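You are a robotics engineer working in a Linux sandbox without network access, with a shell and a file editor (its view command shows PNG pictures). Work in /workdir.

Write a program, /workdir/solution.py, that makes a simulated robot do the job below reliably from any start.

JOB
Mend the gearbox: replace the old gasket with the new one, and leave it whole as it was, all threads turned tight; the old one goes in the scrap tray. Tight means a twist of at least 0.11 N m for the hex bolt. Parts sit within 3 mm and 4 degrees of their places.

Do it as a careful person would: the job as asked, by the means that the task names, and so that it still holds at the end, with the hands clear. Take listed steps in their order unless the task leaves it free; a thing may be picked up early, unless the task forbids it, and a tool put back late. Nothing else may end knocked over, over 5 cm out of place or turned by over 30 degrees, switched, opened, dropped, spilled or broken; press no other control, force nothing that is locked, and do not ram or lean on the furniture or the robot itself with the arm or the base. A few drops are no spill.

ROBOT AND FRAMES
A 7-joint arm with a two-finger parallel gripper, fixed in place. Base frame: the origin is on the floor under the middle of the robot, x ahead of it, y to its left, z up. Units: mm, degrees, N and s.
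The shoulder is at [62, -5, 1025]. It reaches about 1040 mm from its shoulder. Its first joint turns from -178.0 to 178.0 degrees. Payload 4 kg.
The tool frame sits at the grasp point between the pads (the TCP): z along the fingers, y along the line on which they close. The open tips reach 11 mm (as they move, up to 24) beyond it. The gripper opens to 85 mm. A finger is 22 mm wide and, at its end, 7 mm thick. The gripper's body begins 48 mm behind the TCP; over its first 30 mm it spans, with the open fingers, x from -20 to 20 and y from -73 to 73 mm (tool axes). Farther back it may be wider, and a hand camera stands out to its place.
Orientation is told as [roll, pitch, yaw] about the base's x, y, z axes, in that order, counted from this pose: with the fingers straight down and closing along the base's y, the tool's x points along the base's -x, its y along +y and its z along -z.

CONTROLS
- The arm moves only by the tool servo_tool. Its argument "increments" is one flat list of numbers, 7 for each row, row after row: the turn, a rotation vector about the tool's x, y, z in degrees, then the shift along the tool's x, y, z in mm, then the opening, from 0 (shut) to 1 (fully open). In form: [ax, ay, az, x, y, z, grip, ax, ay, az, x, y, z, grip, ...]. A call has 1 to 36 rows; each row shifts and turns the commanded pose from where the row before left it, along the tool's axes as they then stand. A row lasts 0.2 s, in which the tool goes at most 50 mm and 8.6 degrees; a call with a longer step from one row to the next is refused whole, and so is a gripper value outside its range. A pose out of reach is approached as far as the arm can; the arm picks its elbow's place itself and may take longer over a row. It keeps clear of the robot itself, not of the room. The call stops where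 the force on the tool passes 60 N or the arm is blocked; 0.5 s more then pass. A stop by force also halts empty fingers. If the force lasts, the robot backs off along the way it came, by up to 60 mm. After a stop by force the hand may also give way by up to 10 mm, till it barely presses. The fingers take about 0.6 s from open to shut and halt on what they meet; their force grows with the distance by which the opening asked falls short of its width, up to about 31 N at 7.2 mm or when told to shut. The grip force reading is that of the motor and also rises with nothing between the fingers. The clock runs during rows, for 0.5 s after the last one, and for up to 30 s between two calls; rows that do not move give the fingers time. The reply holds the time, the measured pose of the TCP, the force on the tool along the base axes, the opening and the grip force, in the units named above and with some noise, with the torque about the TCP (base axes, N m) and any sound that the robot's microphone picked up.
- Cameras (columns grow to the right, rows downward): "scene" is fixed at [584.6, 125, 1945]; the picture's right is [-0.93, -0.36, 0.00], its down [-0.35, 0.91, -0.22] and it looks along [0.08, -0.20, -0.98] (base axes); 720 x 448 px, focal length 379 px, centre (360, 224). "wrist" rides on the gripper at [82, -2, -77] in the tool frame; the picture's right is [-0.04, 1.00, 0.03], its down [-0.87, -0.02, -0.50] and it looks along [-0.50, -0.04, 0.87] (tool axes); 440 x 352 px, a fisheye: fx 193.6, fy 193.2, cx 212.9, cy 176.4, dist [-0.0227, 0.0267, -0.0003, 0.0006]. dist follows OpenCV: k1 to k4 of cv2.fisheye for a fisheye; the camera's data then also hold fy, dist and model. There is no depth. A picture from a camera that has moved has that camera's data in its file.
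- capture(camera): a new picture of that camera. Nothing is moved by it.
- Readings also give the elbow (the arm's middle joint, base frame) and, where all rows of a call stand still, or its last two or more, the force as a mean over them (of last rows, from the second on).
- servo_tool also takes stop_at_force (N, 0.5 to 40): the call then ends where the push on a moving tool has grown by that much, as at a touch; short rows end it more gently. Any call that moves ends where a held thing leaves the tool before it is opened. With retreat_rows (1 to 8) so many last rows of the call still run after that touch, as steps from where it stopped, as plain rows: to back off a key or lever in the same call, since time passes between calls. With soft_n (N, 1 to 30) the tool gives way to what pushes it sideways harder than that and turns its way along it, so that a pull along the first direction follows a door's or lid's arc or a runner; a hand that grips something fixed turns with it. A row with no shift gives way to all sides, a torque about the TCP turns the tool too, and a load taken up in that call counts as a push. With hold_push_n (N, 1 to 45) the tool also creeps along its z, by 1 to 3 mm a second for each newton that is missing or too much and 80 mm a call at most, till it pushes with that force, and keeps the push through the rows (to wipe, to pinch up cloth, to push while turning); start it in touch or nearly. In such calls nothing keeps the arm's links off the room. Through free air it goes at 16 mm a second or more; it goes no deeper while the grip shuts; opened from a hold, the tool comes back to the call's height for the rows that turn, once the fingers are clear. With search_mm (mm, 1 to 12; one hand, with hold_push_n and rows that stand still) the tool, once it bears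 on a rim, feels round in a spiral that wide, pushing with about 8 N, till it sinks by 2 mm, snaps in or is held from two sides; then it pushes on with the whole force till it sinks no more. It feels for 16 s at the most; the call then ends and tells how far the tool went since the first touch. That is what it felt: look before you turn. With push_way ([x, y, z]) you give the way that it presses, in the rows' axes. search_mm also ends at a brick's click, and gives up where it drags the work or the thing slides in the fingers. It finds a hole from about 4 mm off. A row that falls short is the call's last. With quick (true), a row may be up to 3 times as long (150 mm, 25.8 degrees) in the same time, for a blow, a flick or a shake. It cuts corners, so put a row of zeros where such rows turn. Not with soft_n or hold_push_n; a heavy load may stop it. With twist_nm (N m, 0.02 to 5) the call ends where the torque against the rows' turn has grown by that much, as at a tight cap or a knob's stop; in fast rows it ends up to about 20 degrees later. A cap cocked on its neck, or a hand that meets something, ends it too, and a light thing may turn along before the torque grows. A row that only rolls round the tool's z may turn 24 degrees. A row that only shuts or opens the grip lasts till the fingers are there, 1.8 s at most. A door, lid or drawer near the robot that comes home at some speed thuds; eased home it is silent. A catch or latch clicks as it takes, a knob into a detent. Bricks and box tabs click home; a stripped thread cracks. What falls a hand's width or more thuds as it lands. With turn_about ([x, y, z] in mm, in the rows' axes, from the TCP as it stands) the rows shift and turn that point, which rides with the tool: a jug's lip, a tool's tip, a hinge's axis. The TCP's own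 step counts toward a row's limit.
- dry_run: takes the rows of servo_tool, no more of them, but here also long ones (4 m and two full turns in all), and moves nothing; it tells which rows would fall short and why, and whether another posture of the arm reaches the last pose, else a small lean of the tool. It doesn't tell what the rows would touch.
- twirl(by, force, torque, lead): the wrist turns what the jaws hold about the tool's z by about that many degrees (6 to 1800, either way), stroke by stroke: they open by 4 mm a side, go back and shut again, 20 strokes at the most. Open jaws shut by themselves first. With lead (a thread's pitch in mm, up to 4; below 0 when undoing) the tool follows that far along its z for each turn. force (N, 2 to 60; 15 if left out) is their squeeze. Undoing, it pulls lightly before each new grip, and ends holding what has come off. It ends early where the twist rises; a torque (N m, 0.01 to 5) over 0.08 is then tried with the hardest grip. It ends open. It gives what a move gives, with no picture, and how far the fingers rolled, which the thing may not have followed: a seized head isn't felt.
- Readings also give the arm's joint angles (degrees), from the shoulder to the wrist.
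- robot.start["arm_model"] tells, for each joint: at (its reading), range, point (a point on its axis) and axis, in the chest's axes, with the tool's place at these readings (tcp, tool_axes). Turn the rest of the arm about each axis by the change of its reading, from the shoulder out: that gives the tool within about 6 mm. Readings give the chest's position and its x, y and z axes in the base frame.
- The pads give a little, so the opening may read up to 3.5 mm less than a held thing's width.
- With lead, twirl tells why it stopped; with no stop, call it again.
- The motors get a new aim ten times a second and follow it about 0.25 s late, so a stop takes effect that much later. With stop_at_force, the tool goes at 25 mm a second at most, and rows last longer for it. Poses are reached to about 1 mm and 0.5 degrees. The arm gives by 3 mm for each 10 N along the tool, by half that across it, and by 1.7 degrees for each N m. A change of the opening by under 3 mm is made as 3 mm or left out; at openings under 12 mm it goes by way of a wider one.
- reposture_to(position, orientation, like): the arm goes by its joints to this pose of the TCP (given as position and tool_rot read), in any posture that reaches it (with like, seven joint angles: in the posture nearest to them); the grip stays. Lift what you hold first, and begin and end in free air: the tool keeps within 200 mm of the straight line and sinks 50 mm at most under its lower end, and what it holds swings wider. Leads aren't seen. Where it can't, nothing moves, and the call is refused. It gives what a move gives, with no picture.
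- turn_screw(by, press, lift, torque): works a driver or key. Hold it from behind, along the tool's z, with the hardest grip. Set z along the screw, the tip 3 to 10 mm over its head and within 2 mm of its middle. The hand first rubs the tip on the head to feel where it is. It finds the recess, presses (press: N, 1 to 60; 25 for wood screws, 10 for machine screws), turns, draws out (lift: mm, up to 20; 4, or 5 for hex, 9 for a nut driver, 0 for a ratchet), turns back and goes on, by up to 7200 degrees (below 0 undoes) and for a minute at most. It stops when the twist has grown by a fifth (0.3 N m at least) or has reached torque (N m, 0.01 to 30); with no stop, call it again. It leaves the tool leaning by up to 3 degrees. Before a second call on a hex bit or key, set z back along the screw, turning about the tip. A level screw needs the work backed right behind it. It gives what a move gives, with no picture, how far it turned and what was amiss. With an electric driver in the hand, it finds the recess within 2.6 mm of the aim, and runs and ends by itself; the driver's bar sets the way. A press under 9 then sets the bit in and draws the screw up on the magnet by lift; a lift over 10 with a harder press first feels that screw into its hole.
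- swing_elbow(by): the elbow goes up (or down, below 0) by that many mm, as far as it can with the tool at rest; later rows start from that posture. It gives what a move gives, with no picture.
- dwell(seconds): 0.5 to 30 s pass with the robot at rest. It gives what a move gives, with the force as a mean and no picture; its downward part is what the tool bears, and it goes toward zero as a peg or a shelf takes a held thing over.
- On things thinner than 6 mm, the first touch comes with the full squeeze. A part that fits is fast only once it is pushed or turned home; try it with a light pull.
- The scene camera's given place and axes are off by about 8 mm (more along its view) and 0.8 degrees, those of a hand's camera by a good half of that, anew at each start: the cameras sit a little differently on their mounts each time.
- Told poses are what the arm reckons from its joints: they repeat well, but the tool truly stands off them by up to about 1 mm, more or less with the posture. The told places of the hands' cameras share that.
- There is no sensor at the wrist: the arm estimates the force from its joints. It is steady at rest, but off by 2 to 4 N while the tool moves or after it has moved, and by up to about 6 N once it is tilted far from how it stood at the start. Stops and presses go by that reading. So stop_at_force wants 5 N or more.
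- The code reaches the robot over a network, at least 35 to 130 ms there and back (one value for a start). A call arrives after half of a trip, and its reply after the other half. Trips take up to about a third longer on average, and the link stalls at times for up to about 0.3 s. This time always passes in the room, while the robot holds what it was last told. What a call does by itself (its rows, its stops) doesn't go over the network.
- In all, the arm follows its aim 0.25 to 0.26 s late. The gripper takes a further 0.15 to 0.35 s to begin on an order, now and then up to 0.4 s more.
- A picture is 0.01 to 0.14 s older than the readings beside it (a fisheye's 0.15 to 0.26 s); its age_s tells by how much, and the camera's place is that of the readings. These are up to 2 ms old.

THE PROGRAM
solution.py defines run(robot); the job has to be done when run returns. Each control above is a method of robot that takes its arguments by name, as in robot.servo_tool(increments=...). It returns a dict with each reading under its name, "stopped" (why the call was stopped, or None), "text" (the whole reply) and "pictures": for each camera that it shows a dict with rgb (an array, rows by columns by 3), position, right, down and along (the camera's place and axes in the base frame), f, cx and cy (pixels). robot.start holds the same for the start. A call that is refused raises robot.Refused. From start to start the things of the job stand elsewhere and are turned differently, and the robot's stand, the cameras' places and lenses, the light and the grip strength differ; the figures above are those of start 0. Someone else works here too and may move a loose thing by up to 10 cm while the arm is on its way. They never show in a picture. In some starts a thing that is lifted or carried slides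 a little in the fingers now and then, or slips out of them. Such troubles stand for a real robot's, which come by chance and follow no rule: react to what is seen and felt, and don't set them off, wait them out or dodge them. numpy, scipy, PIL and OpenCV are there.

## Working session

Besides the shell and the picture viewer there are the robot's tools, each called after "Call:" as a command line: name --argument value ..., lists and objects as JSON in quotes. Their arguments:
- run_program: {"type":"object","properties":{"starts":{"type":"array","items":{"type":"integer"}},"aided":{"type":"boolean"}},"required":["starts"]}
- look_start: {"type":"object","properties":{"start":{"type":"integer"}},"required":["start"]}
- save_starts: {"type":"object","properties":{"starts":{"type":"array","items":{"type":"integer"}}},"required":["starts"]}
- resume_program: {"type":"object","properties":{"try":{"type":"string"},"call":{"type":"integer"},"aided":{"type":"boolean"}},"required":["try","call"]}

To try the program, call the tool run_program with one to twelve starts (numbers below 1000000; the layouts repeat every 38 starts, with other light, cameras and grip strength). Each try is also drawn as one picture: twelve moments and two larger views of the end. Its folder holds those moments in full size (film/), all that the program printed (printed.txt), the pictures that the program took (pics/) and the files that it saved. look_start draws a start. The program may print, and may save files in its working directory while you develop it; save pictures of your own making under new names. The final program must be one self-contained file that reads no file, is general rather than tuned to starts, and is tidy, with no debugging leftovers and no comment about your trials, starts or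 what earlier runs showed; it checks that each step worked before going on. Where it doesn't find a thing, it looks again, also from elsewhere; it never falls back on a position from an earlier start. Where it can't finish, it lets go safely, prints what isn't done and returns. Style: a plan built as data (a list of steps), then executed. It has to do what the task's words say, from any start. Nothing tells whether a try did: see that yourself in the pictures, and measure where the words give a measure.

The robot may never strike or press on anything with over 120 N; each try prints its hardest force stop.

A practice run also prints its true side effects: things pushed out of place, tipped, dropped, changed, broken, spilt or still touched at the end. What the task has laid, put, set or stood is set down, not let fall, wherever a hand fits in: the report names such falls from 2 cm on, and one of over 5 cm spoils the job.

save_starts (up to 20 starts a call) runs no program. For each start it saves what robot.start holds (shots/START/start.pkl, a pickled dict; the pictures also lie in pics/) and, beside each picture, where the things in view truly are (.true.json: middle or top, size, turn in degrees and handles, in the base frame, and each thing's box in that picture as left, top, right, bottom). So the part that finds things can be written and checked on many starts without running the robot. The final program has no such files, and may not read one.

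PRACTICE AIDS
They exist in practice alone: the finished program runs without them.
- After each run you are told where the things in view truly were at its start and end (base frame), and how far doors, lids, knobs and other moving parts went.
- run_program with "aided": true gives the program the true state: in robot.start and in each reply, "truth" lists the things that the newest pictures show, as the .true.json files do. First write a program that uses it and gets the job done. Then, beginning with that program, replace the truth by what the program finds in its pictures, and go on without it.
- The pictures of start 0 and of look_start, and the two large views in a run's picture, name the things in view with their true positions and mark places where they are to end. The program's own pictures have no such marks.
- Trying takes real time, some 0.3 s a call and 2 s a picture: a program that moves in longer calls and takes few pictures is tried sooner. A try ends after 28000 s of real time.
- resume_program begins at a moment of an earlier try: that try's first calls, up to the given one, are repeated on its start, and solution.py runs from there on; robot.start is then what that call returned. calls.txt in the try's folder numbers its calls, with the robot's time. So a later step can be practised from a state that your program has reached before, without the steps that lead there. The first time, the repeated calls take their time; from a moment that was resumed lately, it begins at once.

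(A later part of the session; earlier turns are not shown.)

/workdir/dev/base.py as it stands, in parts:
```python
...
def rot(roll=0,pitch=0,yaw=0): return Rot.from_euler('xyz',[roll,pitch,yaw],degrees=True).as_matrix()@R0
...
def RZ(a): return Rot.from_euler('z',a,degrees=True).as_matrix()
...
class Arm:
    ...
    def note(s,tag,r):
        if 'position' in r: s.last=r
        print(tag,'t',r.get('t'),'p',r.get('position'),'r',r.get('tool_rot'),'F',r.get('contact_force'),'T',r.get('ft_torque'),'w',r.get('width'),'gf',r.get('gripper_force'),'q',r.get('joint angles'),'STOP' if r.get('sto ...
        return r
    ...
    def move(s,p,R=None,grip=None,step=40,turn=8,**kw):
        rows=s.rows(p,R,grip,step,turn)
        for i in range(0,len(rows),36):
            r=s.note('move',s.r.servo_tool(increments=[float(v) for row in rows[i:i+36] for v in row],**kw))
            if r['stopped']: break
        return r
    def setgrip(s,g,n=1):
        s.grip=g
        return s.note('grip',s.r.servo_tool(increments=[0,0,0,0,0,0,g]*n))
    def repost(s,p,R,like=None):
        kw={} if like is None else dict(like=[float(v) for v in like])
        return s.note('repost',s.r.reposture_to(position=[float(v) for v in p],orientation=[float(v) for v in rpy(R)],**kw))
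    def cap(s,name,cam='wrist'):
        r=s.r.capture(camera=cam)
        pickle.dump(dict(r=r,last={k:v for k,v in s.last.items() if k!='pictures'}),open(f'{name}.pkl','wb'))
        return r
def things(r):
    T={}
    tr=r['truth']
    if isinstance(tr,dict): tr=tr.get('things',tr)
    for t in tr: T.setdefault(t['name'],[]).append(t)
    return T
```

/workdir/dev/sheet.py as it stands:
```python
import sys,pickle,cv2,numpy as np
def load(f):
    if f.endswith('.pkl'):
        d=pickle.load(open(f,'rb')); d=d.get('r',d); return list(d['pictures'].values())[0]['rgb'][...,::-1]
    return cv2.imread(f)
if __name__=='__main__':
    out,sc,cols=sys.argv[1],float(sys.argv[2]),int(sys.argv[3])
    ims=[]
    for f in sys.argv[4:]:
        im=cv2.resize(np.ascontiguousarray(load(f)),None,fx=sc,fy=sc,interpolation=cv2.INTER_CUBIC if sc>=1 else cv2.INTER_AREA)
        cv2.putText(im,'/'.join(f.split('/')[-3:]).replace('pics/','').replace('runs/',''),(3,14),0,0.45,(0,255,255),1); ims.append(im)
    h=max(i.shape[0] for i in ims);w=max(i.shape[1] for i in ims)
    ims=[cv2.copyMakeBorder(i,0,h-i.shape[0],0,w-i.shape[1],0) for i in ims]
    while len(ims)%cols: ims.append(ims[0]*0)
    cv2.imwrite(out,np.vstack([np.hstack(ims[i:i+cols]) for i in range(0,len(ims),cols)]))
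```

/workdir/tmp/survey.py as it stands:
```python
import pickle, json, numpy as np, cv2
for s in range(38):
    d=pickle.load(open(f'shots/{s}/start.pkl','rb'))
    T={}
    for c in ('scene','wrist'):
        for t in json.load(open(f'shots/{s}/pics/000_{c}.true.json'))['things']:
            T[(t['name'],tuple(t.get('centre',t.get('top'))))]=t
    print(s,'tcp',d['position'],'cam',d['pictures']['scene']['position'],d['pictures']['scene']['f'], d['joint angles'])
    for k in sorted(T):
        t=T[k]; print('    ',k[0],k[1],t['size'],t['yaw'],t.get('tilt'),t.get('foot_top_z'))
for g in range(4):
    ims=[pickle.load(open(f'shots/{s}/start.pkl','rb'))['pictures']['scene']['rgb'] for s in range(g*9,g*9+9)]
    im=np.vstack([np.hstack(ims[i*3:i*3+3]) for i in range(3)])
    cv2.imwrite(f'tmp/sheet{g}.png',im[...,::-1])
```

```bash
cd /workdir && sed -i 's/for s in range(38):/for s in [0,38,76,114,1,39,77]:/; /^for g in/,$d' tmp/survey.py && python3 tmp/survey.py | grep -v "hex bolt" | grep -v scrap | cut -c1-120
cat > dev/ex2.py <<'E'
def show(r,names=('hex bolt','side cover')):
    for t in r['truth']:
        if t['name'] in names: print('    ',t['name'],t.get('centre'),t['yaw'],t.get('tilt'),t.get('foot_top_z'))
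def run(robot):
    a=Arm(robot)
    T=things(robot.start)
    c=np.array(T['side cover'][0]['centre'])
    r=a.repost([450,0,1100],rot(0,0,180),like=[0,15,0,80,0,85,0])
    b=T['hex bolt'][0]; x,y,_=b['centre']; top=b['foot_top_z'][1]
    R=rot(0,0,185)
    a.move([x,y,top+50],R,grip=0.35)
    show(a.cap('a0'))
    a.move([x,y,top+15],R,step=10)
    show(a.cap('a1'))
    for i in range(4):
        t0=time.time()
        r=a.note('twirl',robot.twirl(by=-720,force=20,lead=-1.25)); print(r['text'].split('position')[0],r['text'].split('1.0]]')[-1],time.time()-t0, r.keys())
        show(a.cap(f'b{i}'))
        if r['stopped']: break
E
cat dev/base.py dev/ex2.py > solution.py
```

```text
0 tcp [353.3, 230.5, 1093.8] cam [ 584.6  125.  1945. ] 379.3 [22.6, 9.2, -18.4, 88.1, 2.8, 83.1, 138.8]
     bolt block (608.0, 93.0, 816.0) [39.0, 182.0, 29.0] 109.0 90 [796.0, 835.0]
     gasket rest (574.0, 281.0, 804.0) [169.0, 151.0, 16.0] -94.0 0 [796.0, 812.0]
     new gasket (578.0, 279.0, 813.0) [158.0, 130.0, 2.0] 80.0 0 [812.0, 814.0]
     old gasket (623.0, -44.0, 850.0) [158.0, 130.0, 2.0] -85.0 0 [849.0, 851.0]
     side cover (635.0, -43.0, 871.0) [158.0, 107.0, 40.0] -85.0 0 [851.0, 891.0]
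38 tcp [450.9, -90.4, 1145.3] cam [ 564.5 -229.3 1914.4] 491.0 [11.3, 12.6, 32.7, 75.5, -6.8, 93.8, -159.7]
     bolt block (608.0, 93.0, 816.0) [39.0, 182.0, 29.0] 109.0 90 [796.0, 835.0]
     new gasket (578.0, 279.0, 813.0) [158.0, 130.0, 2.0] 80.0 0 [812.0, 814.0]
     old gasket (623.0, -44.0, 850.0) [158.0, 130.0, 2.0] -85.0 0 [849.0, 851.0]
     side cover (635.0, -43.0, 871.0) [158.0, 107.0, 40.0] -85.0 0 [851.0, 891.0]
76 tcp [299.1, -296.1, 1161.1] cam [ 570.6   75.5 1978.5] 392.4 [-35.7, 9.0, 19.4, 75.8, -3.0, 95.5, -125.4]
     new gasket (578.0, 279.0, 813.0) [158.0, 130.0, 2.0] 80.0 0 [812.0, 814.0]
     old gasket (623.0, -44.0, 850.0) [158.0, 130.0, 2.0] -85.0 0 [849.0, 851.0]
     side cover (635.0, -43.0, 871.0) [158.0, 107.0, 40.0] -85.0 0 [851.0, 891.0]
114 tcp [465.1, -245.0, 1072.8] cam [ 616.9  -57.8 1951.4] 489.3 [-9.9, 24.0, 34.4, 74.2, -13.4, 85.6, -137.2]
     bolt block (608.0, 93.0, 816.0) [39.0, 182.0, 29.0] 109.0 90 [796.0, 835.0]
     new gasket (578.0, 279.0, 813.0) [158.0, 130.0, 2.0] 80.0 0 [812.0, 814.0]
     old gasket (623.0, -44.0, 850.0) [158.0, 130.0, 2.0] -85.0 0 [849.0, 851.0]
     side cover (635.0, -43.0, 871.0) [158.0, 107.0, 40.0] -85.0 0 [851.0, 891.0]
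1 tcp [405.1, -217.6, 1129.5] cam [ 466.1  -42.1 1911.5] 378.4 [-12.0, 13.1, 27.4, 77.2, -6.0, 91.0, -141.3]
     bolt block (509.0, 22.0, 816.0) [36.0, 168.0, 31.0] -138.0 0 [800.0, 831.0]
     new gasket (599.0, 170.0, 817.0) [157.0, 129.0, 2.0] 36.0 0 [816.0, 818.0]
     old gasket (534.0, -154.0, 854.0) [157.0, 129.0, 2.0] -93.0 0 [853.0, 854.0]
     side cover (545.0, -154.0, 874.0) [157.0, 106.0, 40.0] -93.0 0 [854.0, 894.0]
39 tcp [426.0, 172.8, 1097.8] cam [ 445.1 -170.3 1906.5] 458.3 [-6.2, 17.1, -43.3, 81.5, 11.7, 86.0, 143.3]
     bolt block (509.0, 22.0, 816.0) [36.0, 168.0, 31.0] -138.0 0 [800.0, 831.0]
     gasket rest (581.0, 178.0, 808.0) [169.0, 146.0, 16.0] -131.0 0 [800.0, 816.0]
     new gasket (599.0, 170.0, 817.0) [157.0, 129.0, 2.0] 36.0 0 [816.0, 818.0]
     old gasket (534.0, -154.0, 854.0) [157.0, 129.0, 2.0] -93.0 0 [853.0, 854.0]
     side cover (545.0, -154.0, 874.0) [157.0, 106.0, 40.0] -93.0 0 [854.0, 894.0]
77 tcp [424.1, -178.2, 1141.7] cam [ 509.9 -146.6 1922.8] 466.1 [-5.0, 12.8, 28.6, 75.4, -6.2, 93.2, -147.4]
     bolt block (509.0, 22.0, 816.0) [36.0, 168.0, 31.0] -138.0 0 [800.0, 831.0]
     new gasket (599.0, 170.0, 817.0) [157.0, 129.0, 2.0] 36.0 0 [816.0, 818.0]
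     old gasket (534.0, -154.0, 854.0) [157.0, 129.0, 2.0] -93.0 0 [853.0, 854.0]
     side cover (545.0, -154.0, 874.0) [157.0, 106.0, 40.0] -93.0 0 [854.0, 894.0]
```

Call:
run_program --starts '[0]' --aided true

```text
start 0: the program ran to its end; ended at 212 s after 11 calls; force stops 0; side effects: gc bolt3 is still touched; picture: runs/006_start0/film.png
truly, at the start (base frame, mm): new gasket middle [578.0, 279.0, 813.0], turned 80.0 degrees; side cover middle [635.0, -43.0, 871.0], turned -85.0 degrees; hex bolt middle [673.0, -93.0, 863.0], turned -85.0 degrees; hex bolt middle [599.0, -99.0, 864.0], turned 83.0 degrees; old gasket middle [623.0, -44.0, 850.0], turned -85.0 degrees; scrap top [643.0, -245.0, 800.0], turned -85.0 degrees; gasket rest middle [574.0, 281.0, 804.0], turned -94.0 degrees; bolt block middle [608.0, 93.0, 816.0], turned 109.0 degrees
truly, at the end (base frame, mm): new gasket middle [578.0, 279.0, 813.0], turned 80.0 degrees; side cover middle [635.0, -43.0, 871.0], turned -85.0 degrees; hex bolt middle [668.0, 24.0, 864.0], turned -63.0 degrees; hex bolt middle [585.0, 17.0, 864.0], turned 89.0 degrees; hex bolt middle [673.0, -93.0, 875.0], turned -115.0 degrees; hex bolt middle [599.0, -99.0, 864.0], turned 83.0 degrees; old gasket middle [623.0, -44.0, 850.0], turned -85.0 degrees; scrap top [643.0, -245.0, 800.0], turned -85.0 degrees; scrap tray middle [643.0, -245.0, 811.0], turned -85.0 degrees; bolt block middle [608.0, 93.0, 816.0], turned 109.0 degrees; gasket rest middle [574.0, 281.0, 804.0], turned -94.0 degrees
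884.0]
     hex bolt [673.0, -93.0, 863.0] -85.0 0 [842.0, 884.0]
     hex bolt [599.0, -99.0, 864.0] 83.0 0 [843.0, 884.0]
twirl t 78.4 p [672.7, -91.9, 902.3] r [-0.2, -0.4, -54.9] F [1.7, 0.1, -0.4] T [0.04, 0.32, -0.09] w 21.2 gf 0.1 q [-19.0, 51.6, -25.7, 56.8, 21.0, 75.5, 121.9]   []
t: 78.4
 
fingers rolled: -720.0
strokes: 6 74.5781683921814 dict_keys(['stopped', 'text', 't', 'position', 'tool_rot', 'contact_force', 'mean force', 'ft_torque', 'width', 'gripper_force', 'joint angles', 'elbow', 'chest position', 'chest axes', 'fingers rolled', 'strokes', 'truth', 'pictures'])
     side cover [635.0, -43.0, 871.0] -85.0 0 [851.0, 891.0]
     hex bolt [668.0, 24.0, 864.0] -63.0 0 [843.0, 885.0]
     hex bolt [585.0, 17.0, 864.0] 89.0 0 [843.0, 884.0]
     hex bolt [673.0, -93.0, 865.0] -115.0 0 [845.0, 886.0]
     hex bolt [599.0, -99.0, 864.0] 83.0 0 [843.0, 884.0]
twirl t 146.3 p [673.2, -92.7, 905.8] r [-0.1, -0.8, -54.7] F [-0.8, 1.6, -2.9] T [-0.24, -0.11, -0.1] w 19.2 gf 0.0 q [-18.7, 51.2, -25.2, 56.8, 20.8, 75.4, 122.3]   []
t: 146.3
 
fingers rolled: -720.0
strokes: 5 45.26487398147583 dict_keys(['stopped', 'text', 't', 'position', 'tool_rot', 'contact_force', 'mean force', 'ft_torque', 'width', 'gripper_force', 'joint angles', 'elbow', 'chest position', 'chest axes', 'fingers rolled', 'strokes', 'truth', 'pictures'])
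     side cover [635.0, -43.0, 871.0] -85.0 0 [851.0, 891.0]
     hex bolt [668.0, 24.0, 864.0] -63.0 0 [843.0, 885.0]
     hex bolt [585.0, 17.0, 864.0] 89.0 0 [843.0, 884.0]
     hex bolt [673.0, -93.0, 868.0] -115.0 0 [847.0, 889.0]
     hex bolt [599.0, -99.0, 864.0] 83.0 0 [843.0, 884.0]
twirl t 211.8 p [672.4, -92.3, 913.2] r [0.4, -1.2, -54.7] F [-0.8, 1.7, -2.1] T [-0.18, -0.17, -0.15] w 12.4 gf 31.1 q [-18.9, 50.2, -25.2, 57.4, 20.5, 75.1, 122.3] STOP it has come off its thread and is still held []
t: 211.8
 
fingers rolled: -720.0
strokes: 5
stopped: it has come off its thread and is still held 45.04363751411438 dict_keys(['stopped', 'text', 't', 'position', 'tool_rot', 'contact_force', 'ft_torque', 'width', 'gripper_force', 'joint angles', 'elbow', 'chest position', 'chest axes', 'fingers rolled', 'strokes', 'truth', 'pictures'])
     side cover [635.0, -43.0, 871.0] -85.0 0 [851.0, 891.0]
     hex bolt [668.0, 24.0, 864.0] -63.0 0 [843.0, 885.0]
     hex bolt [585.0, 17.0, 864.0] 89.0 0 [843.0, 884.0]
     hex bolt [673.0, -93.0, 875.0] -115.0 1 [854.0, 896.0]
     hex bolt [599.0, -99.0, 864.0] 83.0 0 [843.0, 884.0]
```

```bash
cd /workdir/runs/006_start0; python3 ../../dev/sheet.py ../../tmp/a.png 2 2 a1.pkl b2.pkl; head -12 printed.txt | cut -c1-250
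```

```text
repost t 7.7 p [449.8, 0.1, 1099.9] r [-0.2, -0.1, 180.0] F [0.3, 2.2, -0.7] T [-0.25, 0.23, -0.05] w 85.2 gf 0.1 q [-2.4, 10.7, -2.7, 84.6, 0.3, 84.8, -0.3]   []
move t 10.0 p [673.8, -94.0, 933.9] r [0.4, 0.0, -174.9] F [0.3, 0.6, -1.7] T [-0.13, 0.12, -0.13] w 30.0 gf 0.0 q [-8.9, 48.0, -0.6, 53.6, 0.8, 78.3, 13.4]   []
     side cover [635.0, -43.0, 871.0] -85.0 0 [851.0, 891.0]
     hex bolt [668.0, 24.0, 864.0] -63.0 0 [843.0, 885.0]
     hex bolt [585.0, 17.0, 864.0] 89.0 0 [843.0, 884.0]
     hex bolt [673.0, -93.0, 863.0] -85.0 0 [842.0, 884.0]
     hex bolt [599.0, -99.0, 864.0] 83.0 0 [843.0, 884.0]
move t 11.5 p [672.5, -92.8, 899.5] r [-0.1, 0.0, -174.9] F [-0.4, 1.8, -0.1] T [-0.22, -0.1, 0.02] w 30.0 gf 0.1 q [-9.1, 49.2, -0.8, 57.5, 0.6, 73.3, 13.5]   []
     side cover [635.0, -43.0, 871.0] -85.0 0 [851.0, 891.0]
     hex bolt [668.0, 24.0, 864.0] -63.0 0 [843.0, 885.0]
     hex bolt [585.0, 17.0, 864.0] 89.0 0 [843.0, 884.0]
     hex bolt [673.0, -93.0, 863.0] -85.0 0 [842.0, 884.0]
```

View /workdir/tmp/a.png

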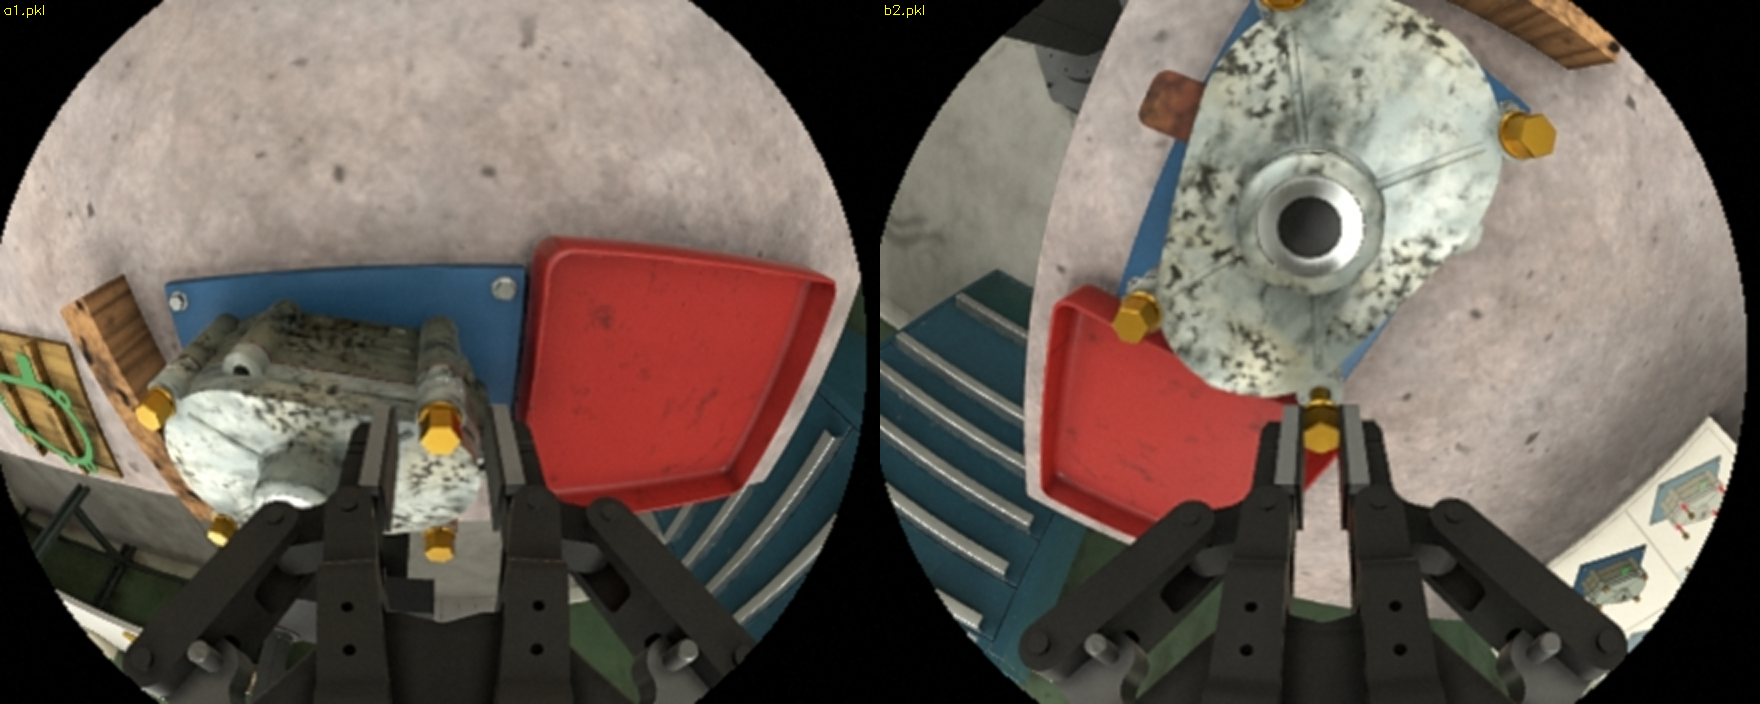

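View /workdir/runs/006_start0/film.png

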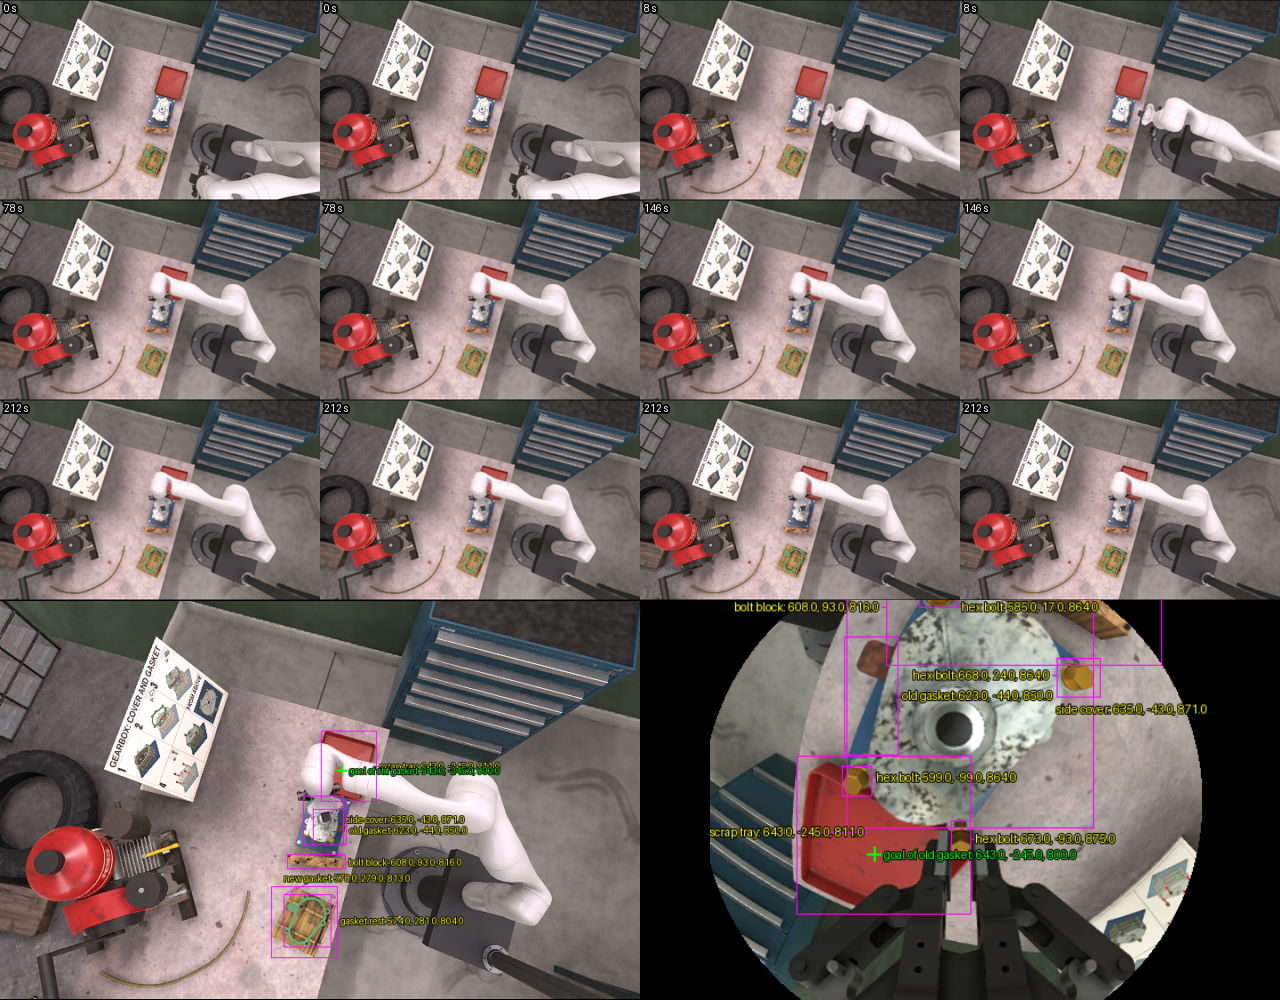

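```bash
cd /workdir && cat >> dev/base.py <<'E'
def show(r,names=('hex bolt','side cover'),near=None):
    for t in r['truth']:
        if t['name'] in names and (near is None or np.hypot(*(np.array(t['centre'][:2])-near))<30): print('    ',t['name'],t.get('centre'),t['yaw'],t.get('tilt'),t.get('foot_top_z'))
E
cat > dev/ex3.py <<'E'
def roll(a,deg,g,step=24,**kw):
    n=int(np.ceil(abs(deg)/step)); t0=time.time()
    r=a.note('roll%d'%deg,a.r.servo_tool(increments=[0,0,deg/n,0,0,0,g]*n,**kw)); print('  real',round(time.time()-t0,1)); return r
def run(robot):
    a=Arm(robot)
    T=things(robot.start)
    r=a.repost([450,0,1100],rot(0,0,180),like=[0,15,0,80,0,85,0])
    a.move([900,-100,1100],RZ(180)@rot(0,75,0)); a.cap('leaf')
    b=T['hex bolt'][0]; x,y,_=b['centre']; top=b['foot_top_z'][1]
    R=rot(0,0,180)
    P=np.array([x,y,top+50])
    a.move(P,R,grip=0.35)
    for i in range(2): a.note('zero',robot.servo_tool(increments=[0,0,0,0,0,0,0.35]*2))
    for i in range(4): a.move(P,R)
    for i in range(3): a.note('x+.3',robot.servo_tool(increments=[0,0,0,.3,0,0,0.35]))
    roll(a,150,.35); roll(a,-300,.35); roll(a,300,.35);roll(a,-60,.35);roll(a,-60,.35);roll(a,-60,.35)
    R=rot(0,0,35)
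    a.move(P,R); P[2]=top+16; a.move(P,R,step=10); a.move(P,R)
    for i in range(9):
        a.setgrip(0)
        roll(a,-300,0)
        show(a.note('pull',robot.servo_tool(increments=[0,0,0,0,0,-2,0]+[0]*14)),near=(x,y))
        a.note('back',robot.servo_tool(increments=[0,0,0,0,0,1,0]+[0]*14))
        a.setgrip(.3)
        roll(a,300,.3)
        show(a.cap('b'),near=(x,y))
        P[2]=top+16+min(i+1,7); a.move(P,R)
E
cat dev/base.py dev/ex3.py > solution.py
```

```text
(no output)
```

Call:
run_program --starts '[0]' --aided true

```text
start 0: the program ran to its end; ended at 193 s after 94 calls; force stops 0; side effects: the hand isn't clear of gc bolt3; picture: runs/007_start0/film.png
truly, at the start (base frame, mm): new gasket middle [578.0, 279.0, 813.0], turned 80.0 degrees; side cover middle [635.0, -43.0, 871.0], turned -85.0 degrees; hex bolt middle [673.0, -93.0, 863.0], turned -85.0 degrees; hex bolt middle [599.0, -99.0, 864.0], turned 83.0 degrees; old gasket middle [623.0, -44.0, 850.0], turned -85.0 degrees; scrap top [643.0, -245.0, 800.0], turned -85.0 degrees; gasket rest middle [574.0, 281.0, 804.0], turned -94.0 degrees; bolt block middle [608.0, 93.0, 816.0], turned 109.0 degrees
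truly, at the end (base frame, mm): new gasket middle [578.0, 279.0, 813.0], turned 80.0 degrees; side cover middle [635.0, -43.0, 871.0], turned -85.0 degrees; hex bolt middle [668.0, 24.0, 864.0], turned -63.0 degrees; hex bolt middle [585.0, 17.0, 864.0], turned 89.0 degrees; hex bolt middle [673.0, -93.0, 870.0], turned 96.0 degrees; hex bolt middle [599.0, -99.0, 864.0], turned 83.0 degrees; old gasket middle [623.0, -44.0, 850.0], turned -85.0 degrees; scrap top [643.0, -245.0, 800.0], turned -85.0 degrees; scrap tray middle [643.0, -245.0, 811.0], turned -85.0 degrees; bolt block middle [608.0, 93.0, 816.0], turned 109.0 degrees; gasket rest middle [574.0, 281.0, 804.0], turned -94.0 degrees
truly, parts that move: throttle lever turns from 0 (shut) to 30 (open) degrees: 0 at the start, 0 to 0 on the way, 0 at the end; choke lever turns from 0 (shut) to 45 (open) degrees: -0 at the start, -0 to -0 on the way, -0 at the end; fuel tap turns from 0 (shut) to 60 (open) degrees: 0.1 at the start, 0.1 to 0.1 on the way, 0.1 at the end
8.9, 63.5, 58.0, -50.1, 87.3, -109.7]   []
roll-300 t 166.1 p [672.5, -92.4, 907.0] r [0.0, 0.1, -24.3] F [-5.2, 4.0, -0.6] T [0.18, 0.18, -0.05] w 12.4 gf 31.3 q [-29.7, 61.5, -62.5, 55.2, 51.3, 86.6, 138.5]   []
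  real 4.6
pull t 167.2 p [672.4, -92.5, 908.5] r [0.0, 0.0, -24.4] F [-4.2, 2.9, -2.3] T [0.09, 0.06, -0.15] w 12.4 gf 31.0 q [-29.8, 61.3, -62.5, 55.3, 51.2, 86.6, 138.4]   []
     hex bolt [673.0, -93.0, 871.0] 156.0 0 [850.0, 892.0]
back t 168.4 p [672.4, -92.5, 908.3] r [0.0, 0.0, -24.4] F [-4.6, 2.9, -1.2] T [0.08, 0.03, -0.13] w 12.4 gf 31.2 q [-29.8, 61.3, -62.5, 55.3, 51.2, 86.5, 138.4]   []
grip t 170.4 p [672.6, -92.8, 908.9] r [0.3, 0.0, -24.0] F [-0.8, 2.1, -1.9] T [-0.22, -0.09, 0.04] w 25.2 gf 0.0 q [-29.9, 61.2, -62.5, 55.4, 51.0, 86.4, 138.9]   []
roll300 t 175.6 p [673.1, -93.6, 907.8] r [0.0, 0.1, 35.1] F [-0.3, 0.5, 0.1] T [-0.05, -0.06, -0.11] w 25.2 gf 0.1 q [14.7, 59.0, 64.1, 57.9, -50.4, 87.5, -109.8]   []
  real 2.3
     hex bolt [673.0, -93.0, 870.0] 156.0 0 [849.0, 890.0]
move t 176.5 p [672.9, -93.3, 906.6] r [0.1, 0.2, 35.4] F [-0.5, 0.7, 0.2] T [-0.13, -0.08, -0.03] w 25.2 gf 0.0 q [14.6, 59.1, 63.8, 57.9, -50.3, 87.4, -109.6]   []
grip t 177.8 p [672.7, -92.9, 906.5] r [0.2, 0.2, 35.4] F [-1.8, 1.8, 0.5] T [-0.02, -0.05, -0.01] w 12.4 gf 30.8 q [14.6, 59.1, 63.8, 57.9, -50.3, 87.5, -109.6]   []
roll-300 t 183.0 p [672.3, -92.3, 906.9] r [0.1, 0.4, -24.3] F [-3.6, 4.9, -2.4] T [-0.19, 0.14, -0.05] w 12.4 gf 30.8 q [-29.3, 60.9, -60.5, 54.9, 49.4, 86.1, 139.4]   []
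  real 4.5
pull t 184.2 p [672.3, -92.2, 908.0] r [0.1, 0.4, -24.4] F [-1.8, 5.9, -3.9] T [-0.24, 0.13, 0.0] w 12.4 gf 31.2 q [-29.3, 60.8, -60.6, 54.9, 49.3, 86.2, 139.4]   []
     hex bolt [673.0, -93.0, 871.0] 96.0 0 [850.0, 892.0]
back t 185.3 p [672.4, -92.2, 907.9] r [0.0, 0.5, -24.4] F [-3.6, 5.6, -2.8] T [-0.22, 0.17, 0.03] w 12.4 gf 30.5 q [-29.2, 60.9, -60.5, 54.6, 49.3, 86.3, 139.5]   []
grip t 187.3 p [672.3, -92.5, 908.0] r [0.2, 0.5, -24.1] F [-0.4, 2.7, -3.3] T [-0.42, 0.02, 0.04] w 25.2 gf 0.1 q [-29.3, 60.8, -60.4, 54.7, 49.1, 86.2, 139.9]   []
roll300 t 192.6 p [672.8, -93.1, 907.9] r [-0.1, -0.1, 35.1] F [0.1, -0.9, 0.4] T [0.19, 0.09, -0.05] w 25.2 gf 0.1 q [13.5, 57.0, 58.6, 58.3, -46.0, 84.9, -111.6]   []
  real 2.3
     hex bolt [673.0, -93.0, 870.0] 96.0 0 [849.0, 890.0]
move t 193.4 p [673.2, -92.9, 906.5] r [0.1, 0.4, 35.3] F [-0.9, 0.8, 0.3] T [-0.21, -0.03, 0.01] w 25.2 gf 0.0 q [13.3, 57.4, 58.4, 57.6, -45.7, 85.4, -111.8]   []
```

```bash
cd /workdir/runs/; cd $(ls | tail -1); cut -c1-170 printed.txt | head -45; python3 ../../dev/sheet.py ../../tmp/a.png 3 1 leaf.pkl
```

```text
repost t 7.7 p [449.8, 0.1, 1099.9] r [-0.2, -0.1, 180.0] F [0.3, 2.2, -0.7] T [-0.25, 0.23, -0.05] w 85.2 gf 0.1 q [-2.4, 10.7, -2.7, 84.6, 0.3, 84.8, -0.3]   []
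move t 10.8 p [899.8, -100.7, 1101.2] r [0.6, 75.1, -179.6] F [-1.6, 1.8, -3.9] T [-0.55, -0.49, -0.39] w 85.2 gf 0.0 q [-26.7, 45.4, -30.2, 78.2, -5.7, -14.1, 27.0]   []
move t 13.5 p [672.9, -93.7, 935.7] r [0.0, 0.3, -179.9] F [0.0, 0.8, 1.9] T [-0.05, 0.02, -0.02] w 30.0 gf 0.1 q [-7.2, 47.5, 4.1, 54.1, -3.1, 78.2, 10.6]   []
zero t 14.4 p [673.2, -93.1, 934.1] r [0.1, 0.0, -179.8] F [0.6, 1.4, 0.7] T [-0.19, 0.13, -0.05] w 30.0 gf 0.2 q [-7.0, 47.8, 4.1, 53.9, -3.0, 78.4, 10.5]   []
zero t 15.4 p [673.2, -93.1, 934.2] r [0.1, 0.0, -179.8] F [0.5, 1.3, 0.8] T [-0.13, 0.16, -0.05] w 30.0 gf 0.0 q [-7.0, 47.8, 4.1, 53.9, -3.0, 78.4, 10.5]   []
move t 16.2 p [673.2, -93.2, 933.1] r [0.1, 0.0, -179.8] F [0.7, 1.1, 1.0] T [-0.16, 0.09, -0.05] w 30.0 gf 0.1 q [-7.0, 47.8, 4.1, 54.0, -3.0, 78.3, 10.6]   []
move t 16.9 p [673.0, -93.0, 934.4] r [0.1, 0.0, 179.6] F [0.4, 1.2, -0.3] T [-0.12, 0.17, -0.06] w 30.0 gf 0.1 q [-7.0, 47.8, 4.2, 53.9, -3.1, 78.4, 10.1]   []
move t 17.7 p [673.0, -93.2, 934.4] r [-0.4, -0.2, -179.8] F [0.6, 1.3, 0.3] T [-0.18, 0.1, -0.04] w 30.0 gf 0.1 q [-7.4, 48.0, 3.9, 53.4, -3.3, 78.9, 10.8]   []
move t 18.6 p [673.0, -93.0, 933.6] r [0.1, 0.0, -179.8] F [-1.3, 0.9, 1.1] T [-0.13, -0.12, -0.11] w 30.0 gf 0.0 q [-7.0, 47.8, 4.1, 54.0, -3.0, 78.3, 10.5]   []
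x+.3 t 19.4 p [673.0, -93.1, 933.6] r [0.1, 0.0, -179.8] F [-1.2, 0.9, 1.1] T [-0.11, -0.08, -0.12] w 30.0 gf 0.1 q [-7.0, 47.8, 4.1, 54.0, -3.0, 78.3, 10.5]   []
x+.3 t 20.4 p [673.6, -92.7, 933.1] r [0.1, 0.0, -179.8] F [-1.3, 1.6, 1.0] T [-0.26, -0.19, -0.08] w 30.0 gf 0.2 q [-7.0, 48.0, 4.1, 53.7, -3.0, 78.4, 10.5]   []
x+.3 t 21.2 p [673.6, -92.8, 933.3] r [0.1, 0.0, -179.8] F [-1.3, 1.6, 1.1] T [-0.26, -0.18, -0.06] w 30.0 gf 0.1 q [-7.0, 47.9, 4.1, 53.7, -3.0, 78.4, 10.5]   []
roll150 t 24.1 p [673.5, -93.1, 933.9] r [-0.4, -0.1, 29.8] F [0.5, 0.1, -0.6] T [0.06, 0.14, -0.11] w 30.0 gf 0.0 q [12.1, 54.6, 55.5, 55.6, -42.2, 86.5, -119.4]   []
  real 1.3
roll-300 t 29.3 p [674.3, -93.3, 933.2] r [0.1, -0.3, -29.6] F [-0.3, 0.1, -0.3] T [0.09, -0.04, -0.09] w 30.0 gf 0.1 q [-29.7, 61.2, -66.5, 52.6, 53.6, 90.5, 133.4]   []
  real 2.5
roll300 t 34.5 p [674.0, -92.3, 934.0] r [-0.4, -0.1, 29.9] F [-1.5, 1.8, -1.5] T [-0.17, -0.3, -0.11] w 30.0 gf 0.0 q [13.7, 56.4, 61.4, 55.6, -46.9, 88.7, -117.4]   []
  real 2.4
roll-60 t 35.8 p [674.5, -92.4, 934.3] r [-0.2, 0.4, 90.3] F [-0.4, 1.1, -1.3] T [-0.07, -0.02, -0.06] w 30.0 gf 0.1 q [-0.9, 48.3, 18.6, 54.2, -13.7, 79.1, -73.6]   []
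  real 0.8
roll-60 t 37.1 p [673.3, -93.2, 933.6] r [0.2, 0.2, 150.2] F [0.2, 0.5, -1.7] T [-0.05, 0.09, -0.17] w 30.0 gf 0.0 q [-18.3, 50.2, -24.7, 53.2, 19.3, 79.9, -31.4]   []
  real 0.6
roll-60 t 38.5 p [673.6, -93.2, 933.4] r [0.5, 0.3, -149.8] F [1.5, 1.2, -0.9] T [-0.11, 0.2, 0.01] w 30.0 gf 0.0 q [-29.7, 60.8, -65.9, 53.1, 53.3, 90.1, 13.0]   []
  real 0.6
move t 43.5 p [674.2, -93.0, 934.0] r [0.2, 0.1, 34.7] F [-1.2, 0.4, -1.3] T [-0.05, 0.01, -0.09] w 30.0 gf 0.0 q [-21.9, 52.6, -35.3, 52.0, 27.5, 82.4, -150.8]   []
move t 44.9 p [672.9, -93.0, 899.4] r [0.3, 0.2, 34.9] F [-0.3, 1.4, -0.6] T [-0.13, -0.08, 0.17] w 30.0 gf 0.1 q [-22.3, 53.8, -34.3, 56.0, 27.6, 77.4, -151.5]   []
move t 45.6 p [672.6, -93.0, 901.1] r [-0.2, -0.1, 35.3] F [-0.1, 2.4, -1.5] T [-0.35, 0.05, 0.03] w 30.0 gf 0.1 q [-22.4, 53.3, -34.3, 56.8, 27.8, 76.7, -151.3]   []
grip t 46.8 p [672.3, -92.4, 899.9] r [-0.1, 0.0, 35.3] F [-1.4, 1.7, -1.0] T [-0.2, 0.02, -0.01] w 12.4 gf 30.8 q [-22.3, 53.4, -34.3, 56.8, 27.7, 76.7, -151.3]   []
roll-300 t 52.5 p [672.2, -92.3, 900.9] r [0.1, -0.1, -24.4] F [-2.7, 3.1, 1.0] T [0.03, 0.08, -0.21] w 12.4 gf 31.0 q [-32.4, 69.9, -82.7, 56.2, 69.4, 95.2, 132.1]   []
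  real 7.4
pull t 53.6 p [672.3, -92.3, 900.9] r [0.1, -0.1, -24.4] F [-2.1, 3.3, -1.8] T [0.04, 0.07, -0.17] w 12.4 gf 30.8 q [-32.3, 69.9, -82.7, 56.1, 69.3, 95.2, 132.2]   []
back t 54.8 p [672.2, -92.3, 900.8] r [0.1, -0.1, -24.7] F [-0.3, 1.5, -0.7] T [0.13, 0.08, -0.15] w 12.4 gf 30.6 q [-32.3, 69.9, -82.6, 56.1, 69.2, 95.2, 131.8]   []
grip t 56.0 p [672.3, -92.7, 900.7] r [0.1, -0.1, -24.7] F [0.6, 1.3, -1.3] T [-0.17, 0.19, -0.1] w 25.2 gf 0.0 q [-32.3, 69.9, -82.6, 56.1, 69.2, 95.1, 131.9]   []
roll300 t 61.0 p [672.4, -92.8, 900.7] r [-0.3, -0.1, 35.3] F [-0.7, 1.4, -1.9] T [-0.13, 0.04, -0.03] w 25.2 gf 0.0 q [13.8, 57.3, 58.4, 59.4, -46.0, 83.7, -111.1]   []
  real 2.3
     hex bolt [673.0, -93.0, 864.0] -145.0 0 [843.0, 885.0]
move t 61.8 p [673.4, -92.4, 901.6] r [0.2, -0.2, 35.2] F [-1.3, 0.6, -3.1] T [0.0, -0.18, 0.01] w 25.2 gf 0.1 q [13.3, 57.4, 58.0, 58.6, -46.1, 84.4, -111.4]   []
grip t 63.0 p [673.2, -92.2, 901.5] r [0.2, -0.2, 35.3] F [-2.2, 0.8, -2.2] T [0.05, -0.15, -0.03] w 12.4 gf 31.3 q [13.3, 57.4, 57.9, 58.6, -46.1, 84.4, -111.4]   []
roll-300 t 68.2 p [672.8, -92.3, 902.6] r [0.0, -0.1, -24.8] F [-5.4, 4.3, -2.4] T [-0.17, 0.18, 0.05] w 12.4 gf 31.2 q [-30.8, 63.8, -67.9, 55.8, 56.3, 88.2, 135.9]   []
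  real 5.5
pull t 69.3 p [672.8, -92.4, 902.6] r [0.0, 0.0, -24.8] F [-4.1, 4.1, -5.2] T [-0.12, 0.21, 0.02] w 12.4 gf 30.3 q [-30.8, 63.8, -67.9, 55.8, 56.3, 88.2, 135.9]   []
     hex bolt [673.0, -93.0, 865.0] 155.0 0 [844.0, 886.0]
back t 70.5 p [672.8, -92.4, 902.6] r [0.0, 0.0, -24.8] F [-4.8, 4.3, -2.4] T [-0.14, 0.15, 0.05] w 12.4 gf 30.8 q [-30.8, 63.8, -67.9, 55.8, 56.3, 88.2, 136.0]   []
grip t 72.1 p [673.1, -92.5, 902.8] r [0.1, -0.1, -24.9] F [-0.1, 0.2, -1.4] T [0.03, -0.04, -0.13] w 25.2 gf 0.1 q [-30.8, 63.6, -67.7, 55.9, 56.1, 88.1, 135.9]   []
roll300 t 77.2 p [673.2, -92.8, 902.3] r [0.1, 0.1, 34.9] F [0.9, 0.5, -0.5] T [-0.02, 0.23, -0.04] w 25.2 gf 0.2 q [12.8, 56.9, 56.3, 58.4, -44.5, 83.8, -112.5]   []
```

View /workdir/tmp/a.png

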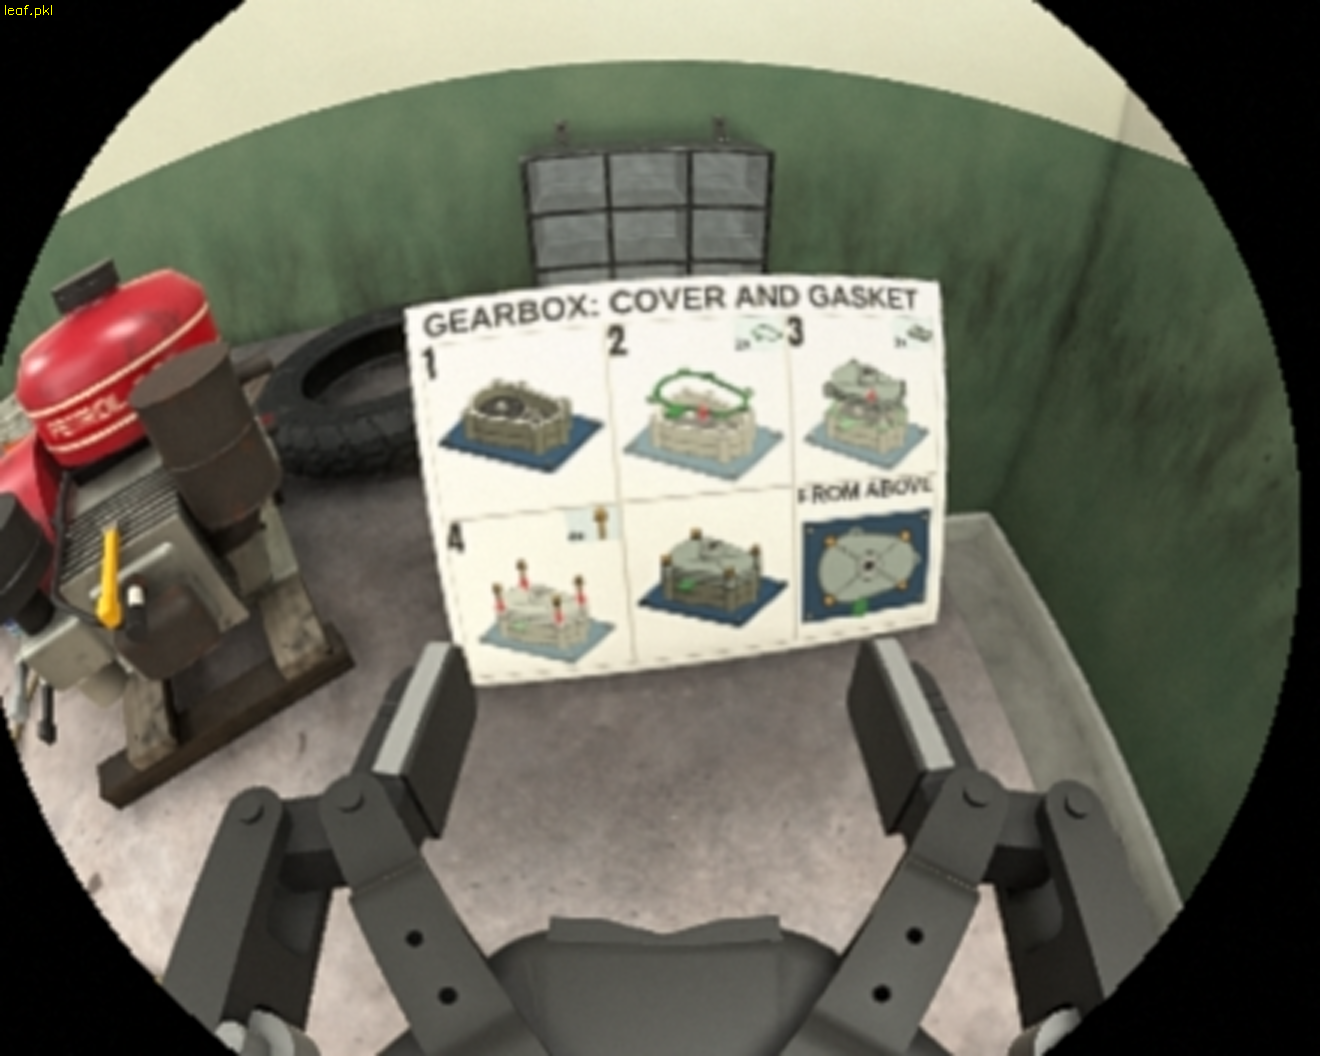

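```bash
cd /workdir && cat >> dev/base.py <<'E'
def roll(a,deg,g,step=24,**kw):
    n=int(np.ceil(abs(deg)/step))
    return a.note('roll%d'%deg,a.r.servo_tool(increments=[0,0,deg/n,0,0,0,g]*n,**kw))
E
cat > dev/ex4.py <<'E'
def run(robot):
    a=Arm(robot)
    r=a.repost([450,0,1100],rot(0,0,180),like=[0,15,0,80,0,85,0])
    a.move([600,-40,1000],rot(0,0,180),grip=.35)
    T=things(a.cap('top'))
    for i in range(8):
        a.note('fw',robot.servo_tool(increments=[0,0,0,20,20,20,.35]*2))
        a.note('bk',robot.servo_tool(increments=[0,0,0,-5,-5,-5,.35]*8+[0,0,0,0,0,0,.35]*3))
    for b in T['hex bolt']:
        x,y,_=b['centre']; top=b['foot_top_z'][1]
        P=np.array([x,y,top+50]); R=rot(0,0,35)
        a.move(P,R,grip=.3); P[2]=top+16; a.move(P,R,step=10)
        for i in range(8):
            a.note('stroke',robot.servo_tool(increments=[0]*7+[0,0,-12,0,0,-1/25*(i<6),0]*25))
            a.note('return',robot.servo_tool(increments=[0]*6+[.3]+[0,0,12,0,0,0,.3]*25))
        a.move(a.p+[0,0,35]); show(a.cap('b'))
    c=T['side cover'][0]
    a.move([c['centre'][0]-2,c['centre'][1]+6,945],rot(0,0,185),grip=.8)
    show(a.cap('c'))
E
cat dev/base.py dev/ex4.py > solution.py
```

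```text
(no output)
```

Call:
run_program --starts '[0]' --aided true

```text
start 0: the program ran to its end; ended at 466 s after 101 calls; force stops 0; side effects: none; picture: runs/008_start0/film.png
truly, at the start (base frame, mm): new gasket middle [578.0, 279.0, 813.0], turned 80.0 degrees; side cover middle [635.0, -43.0, 871.0], turned -85.0 degrees; hex bolt middle [673.0, -93.0, 863.0], turned -85.0 degrees; hex bolt middle [599.0, -99.0, 864.0], turned 83.0 degrees; old gasket middle [623.0, -44.0, 850.0], turned -85.0 degrees; scrap top [643.0, -245.0, 800.0], turned -85.0 degrees; gasket rest middle [574.0, 281.0, 804.0], turned -94.0 degrees; bolt block middle [608.0, 93.0, 816.0], turned 109.0 degrees
truly, at the end (base frame, mm): new gasket middle [578.0, 279.0, 813.0], turned 80.0 degrees; side cover middle [635.0, -43.0, 871.0], turned -85.0 degrees; hex bolt middle [668.0, 24.0, 870.0], turned 154.0 degrees; hex bolt middle [673.0, -93.0, 870.0], turned 152.0 degrees; old gasket middle [623.0, -44.0, 850.0], turned -85.0 degrees; scrap top [643.0, -245.0, 800.0], turned -85.0 degrees; bolt block middle [608.0, 93.0, 816.0], turned 109.0 degrees; scrap tray middle [643.0, -245.0, 811.0], turned -85.0 degrees; gasket rest middle [574.0, 281.0, 804.0], turned -94.0 degrees
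truly, parts that move: fuel tap turns from 0 (shut) to 60 (open) degrees: 0.1 at the start, 0.1 to 0.1 on the way, 0.1 at the end; choke lever turns from 0 (shut) to 45 (open) degrees: -0 at the start, -0 to -0 on the way, -0 at the end; throttle lever turns from 0 (shut) to 30 (open) degrees: 0 at the start, 0 to 0 on the way, 0 at the end
[0.3, -0.1, 35.0] F [1.1, 1.5, 0.9] T [-0.25, 0.25, 0.03] w 25.2 gf 0.2 q [11.3, 43.8, 41.2, 78.0, -29.5, 69.1, -112.6]   []
stroke t 403.6 p [599.1, -98.4, 902.8] r [0.3, 0.1, -24.9] F [-2.7, 3.0, 4.9] T [-0.19, 0.11, -0.12] w 12.4 gf 30.7 q [-28.5, 44.0, -34.0, 75.9, 24.5, 67.4, 147.8]   []
return t 410.2 p [599.7, -98.4, 900.1] r [0.3, -0.1, 34.9] F [-0.7, 1.5, -0.1] T [-0.22, -0.19, -0.04] w 25.2 gf 0.0 q [10.9, 43.6, 40.2, 78.0, -28.8, 68.9, -113.2]   []
stroke t 416.4 p [599.0, -98.2, 903.4] r [0.3, 0.0, -24.4] F [0.9, 3.8, 4.3] T [-0.14, 0.51, -0.14] w 12.4 gf 30.3 q [-28.7, 43.9, -34.4, 76.0, 24.8, 67.4, 148.1]   []
return t 423.0 p [599.4, -99.3, 900.4] r [0.3, -0.3, 35.0] F [-0.6, 1.3, -0.9] T [-0.23, -0.07, -0.09] w 25.2 gf 0.0 q [11.4, 43.8, 41.5, 78.2, -29.8, 69.1, -112.3]   []
stroke t 429.2 p [599.0, -98.4, 901.2] r [0.3, 0.2, -24.7] F [-2.7, 2.2, 1.3] T [0.13, -0.12, -0.15] w 15.9 gf 29.8 q [-28.4, 43.9, -33.6, 76.1, 24.3, 67.1, 148.1]   []
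return t 435.4 p [599.1, -99.2, 900.0] r [0.2, -0.2, 34.9] F [-1.2, -0.1, -0.9] T [0.08, -0.07, -0.11] w 25.6 gf 0.0 q [11.6, 43.8, 41.7, 78.2, -29.9, 69.1, -112.3]   []
stroke t 441.8 p [598.6, -98.5, 900.0] r [0.1, 0.4, -24.4] F [-1.0, 6.3, -0.8] T [-0.43, 0.18, -0.07] w 15.9 gf 30.4 q [-28.1, 44.0, -33.2, 76.0, 24.1, 67.3, 148.6]   []
return t 448.0 p [599.1, -99.6, 899.6] r [0.2, -0.1, 35.1] F [-0.3, 0.9, -1.7] T [-0.15, -0.08, 0.01] w 25.6 gf 0.0 q [11.8, 44.0, 42.2, 78.2, -30.2, 69.2, -111.9]   []
stroke t 454.2 p [598.6, -98.3, 900.2] r [0.1, 0.4, -24.8] F [1.7, 4.5, -0.7] T [-0.17, 0.4, 0.02] w 15.9 gf 30.9 q [-27.9, 43.9, -32.8, 76.0, 23.8, 67.2, 148.4]   []
return t 460.4 p [599.9, -98.8, 900.2] r [0.2, -0.1, 35.0] F [0.2, 0.2, -1.7] T [-0.07, 0.16, -0.03] w 25.6 gf 0.1 q [12.0, 44.1, 42.5, 78.1, -30.3, 69.4, -112.0]   []
move t 461.1 p [599.0, -99.3, 935.0] r [0.2, -0.1, 35.2] F [1.3, 0.4, -1.3] T [-0.02, 0.25, -0.05] w 25.6 gf 0.1 q [12.1, 42.0, 43.4, 75.0, -28.7, 74.0, -113.1]   []
     side cover [635.0, -43.0, 871.0] -85.0 0 [851.0, 891.0]
     hex bolt [585.0, 17.0, 870.0] -24.0 0 [849.0, 890.0]
     hex bolt [600.0, -99.0, 870.0] -30.0 0 [849.0, 890.0]
move t 465.6 p [632.9, -36.5, 944.8] r [0.1, 0.1, -174.9] F [0.3, 1.3, -1.7] T [-0.21, 0.04, -0.14] w 68.4 gf 0.1 q [-0.7, 40.3, 6.2, 66.6, -4.1, 73.2, 11.7]   []
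     side cover [635.0, -43.0, 871.0] -85.0 0 [851.0, 891.0]
     hex bolt [668.0, 24.0, 870.0] 154.0 0 [849.0, 890.0]
     hex bolt [673.0, -93.0, 870.0] 152.0 0 [849.0, 890.0]
```

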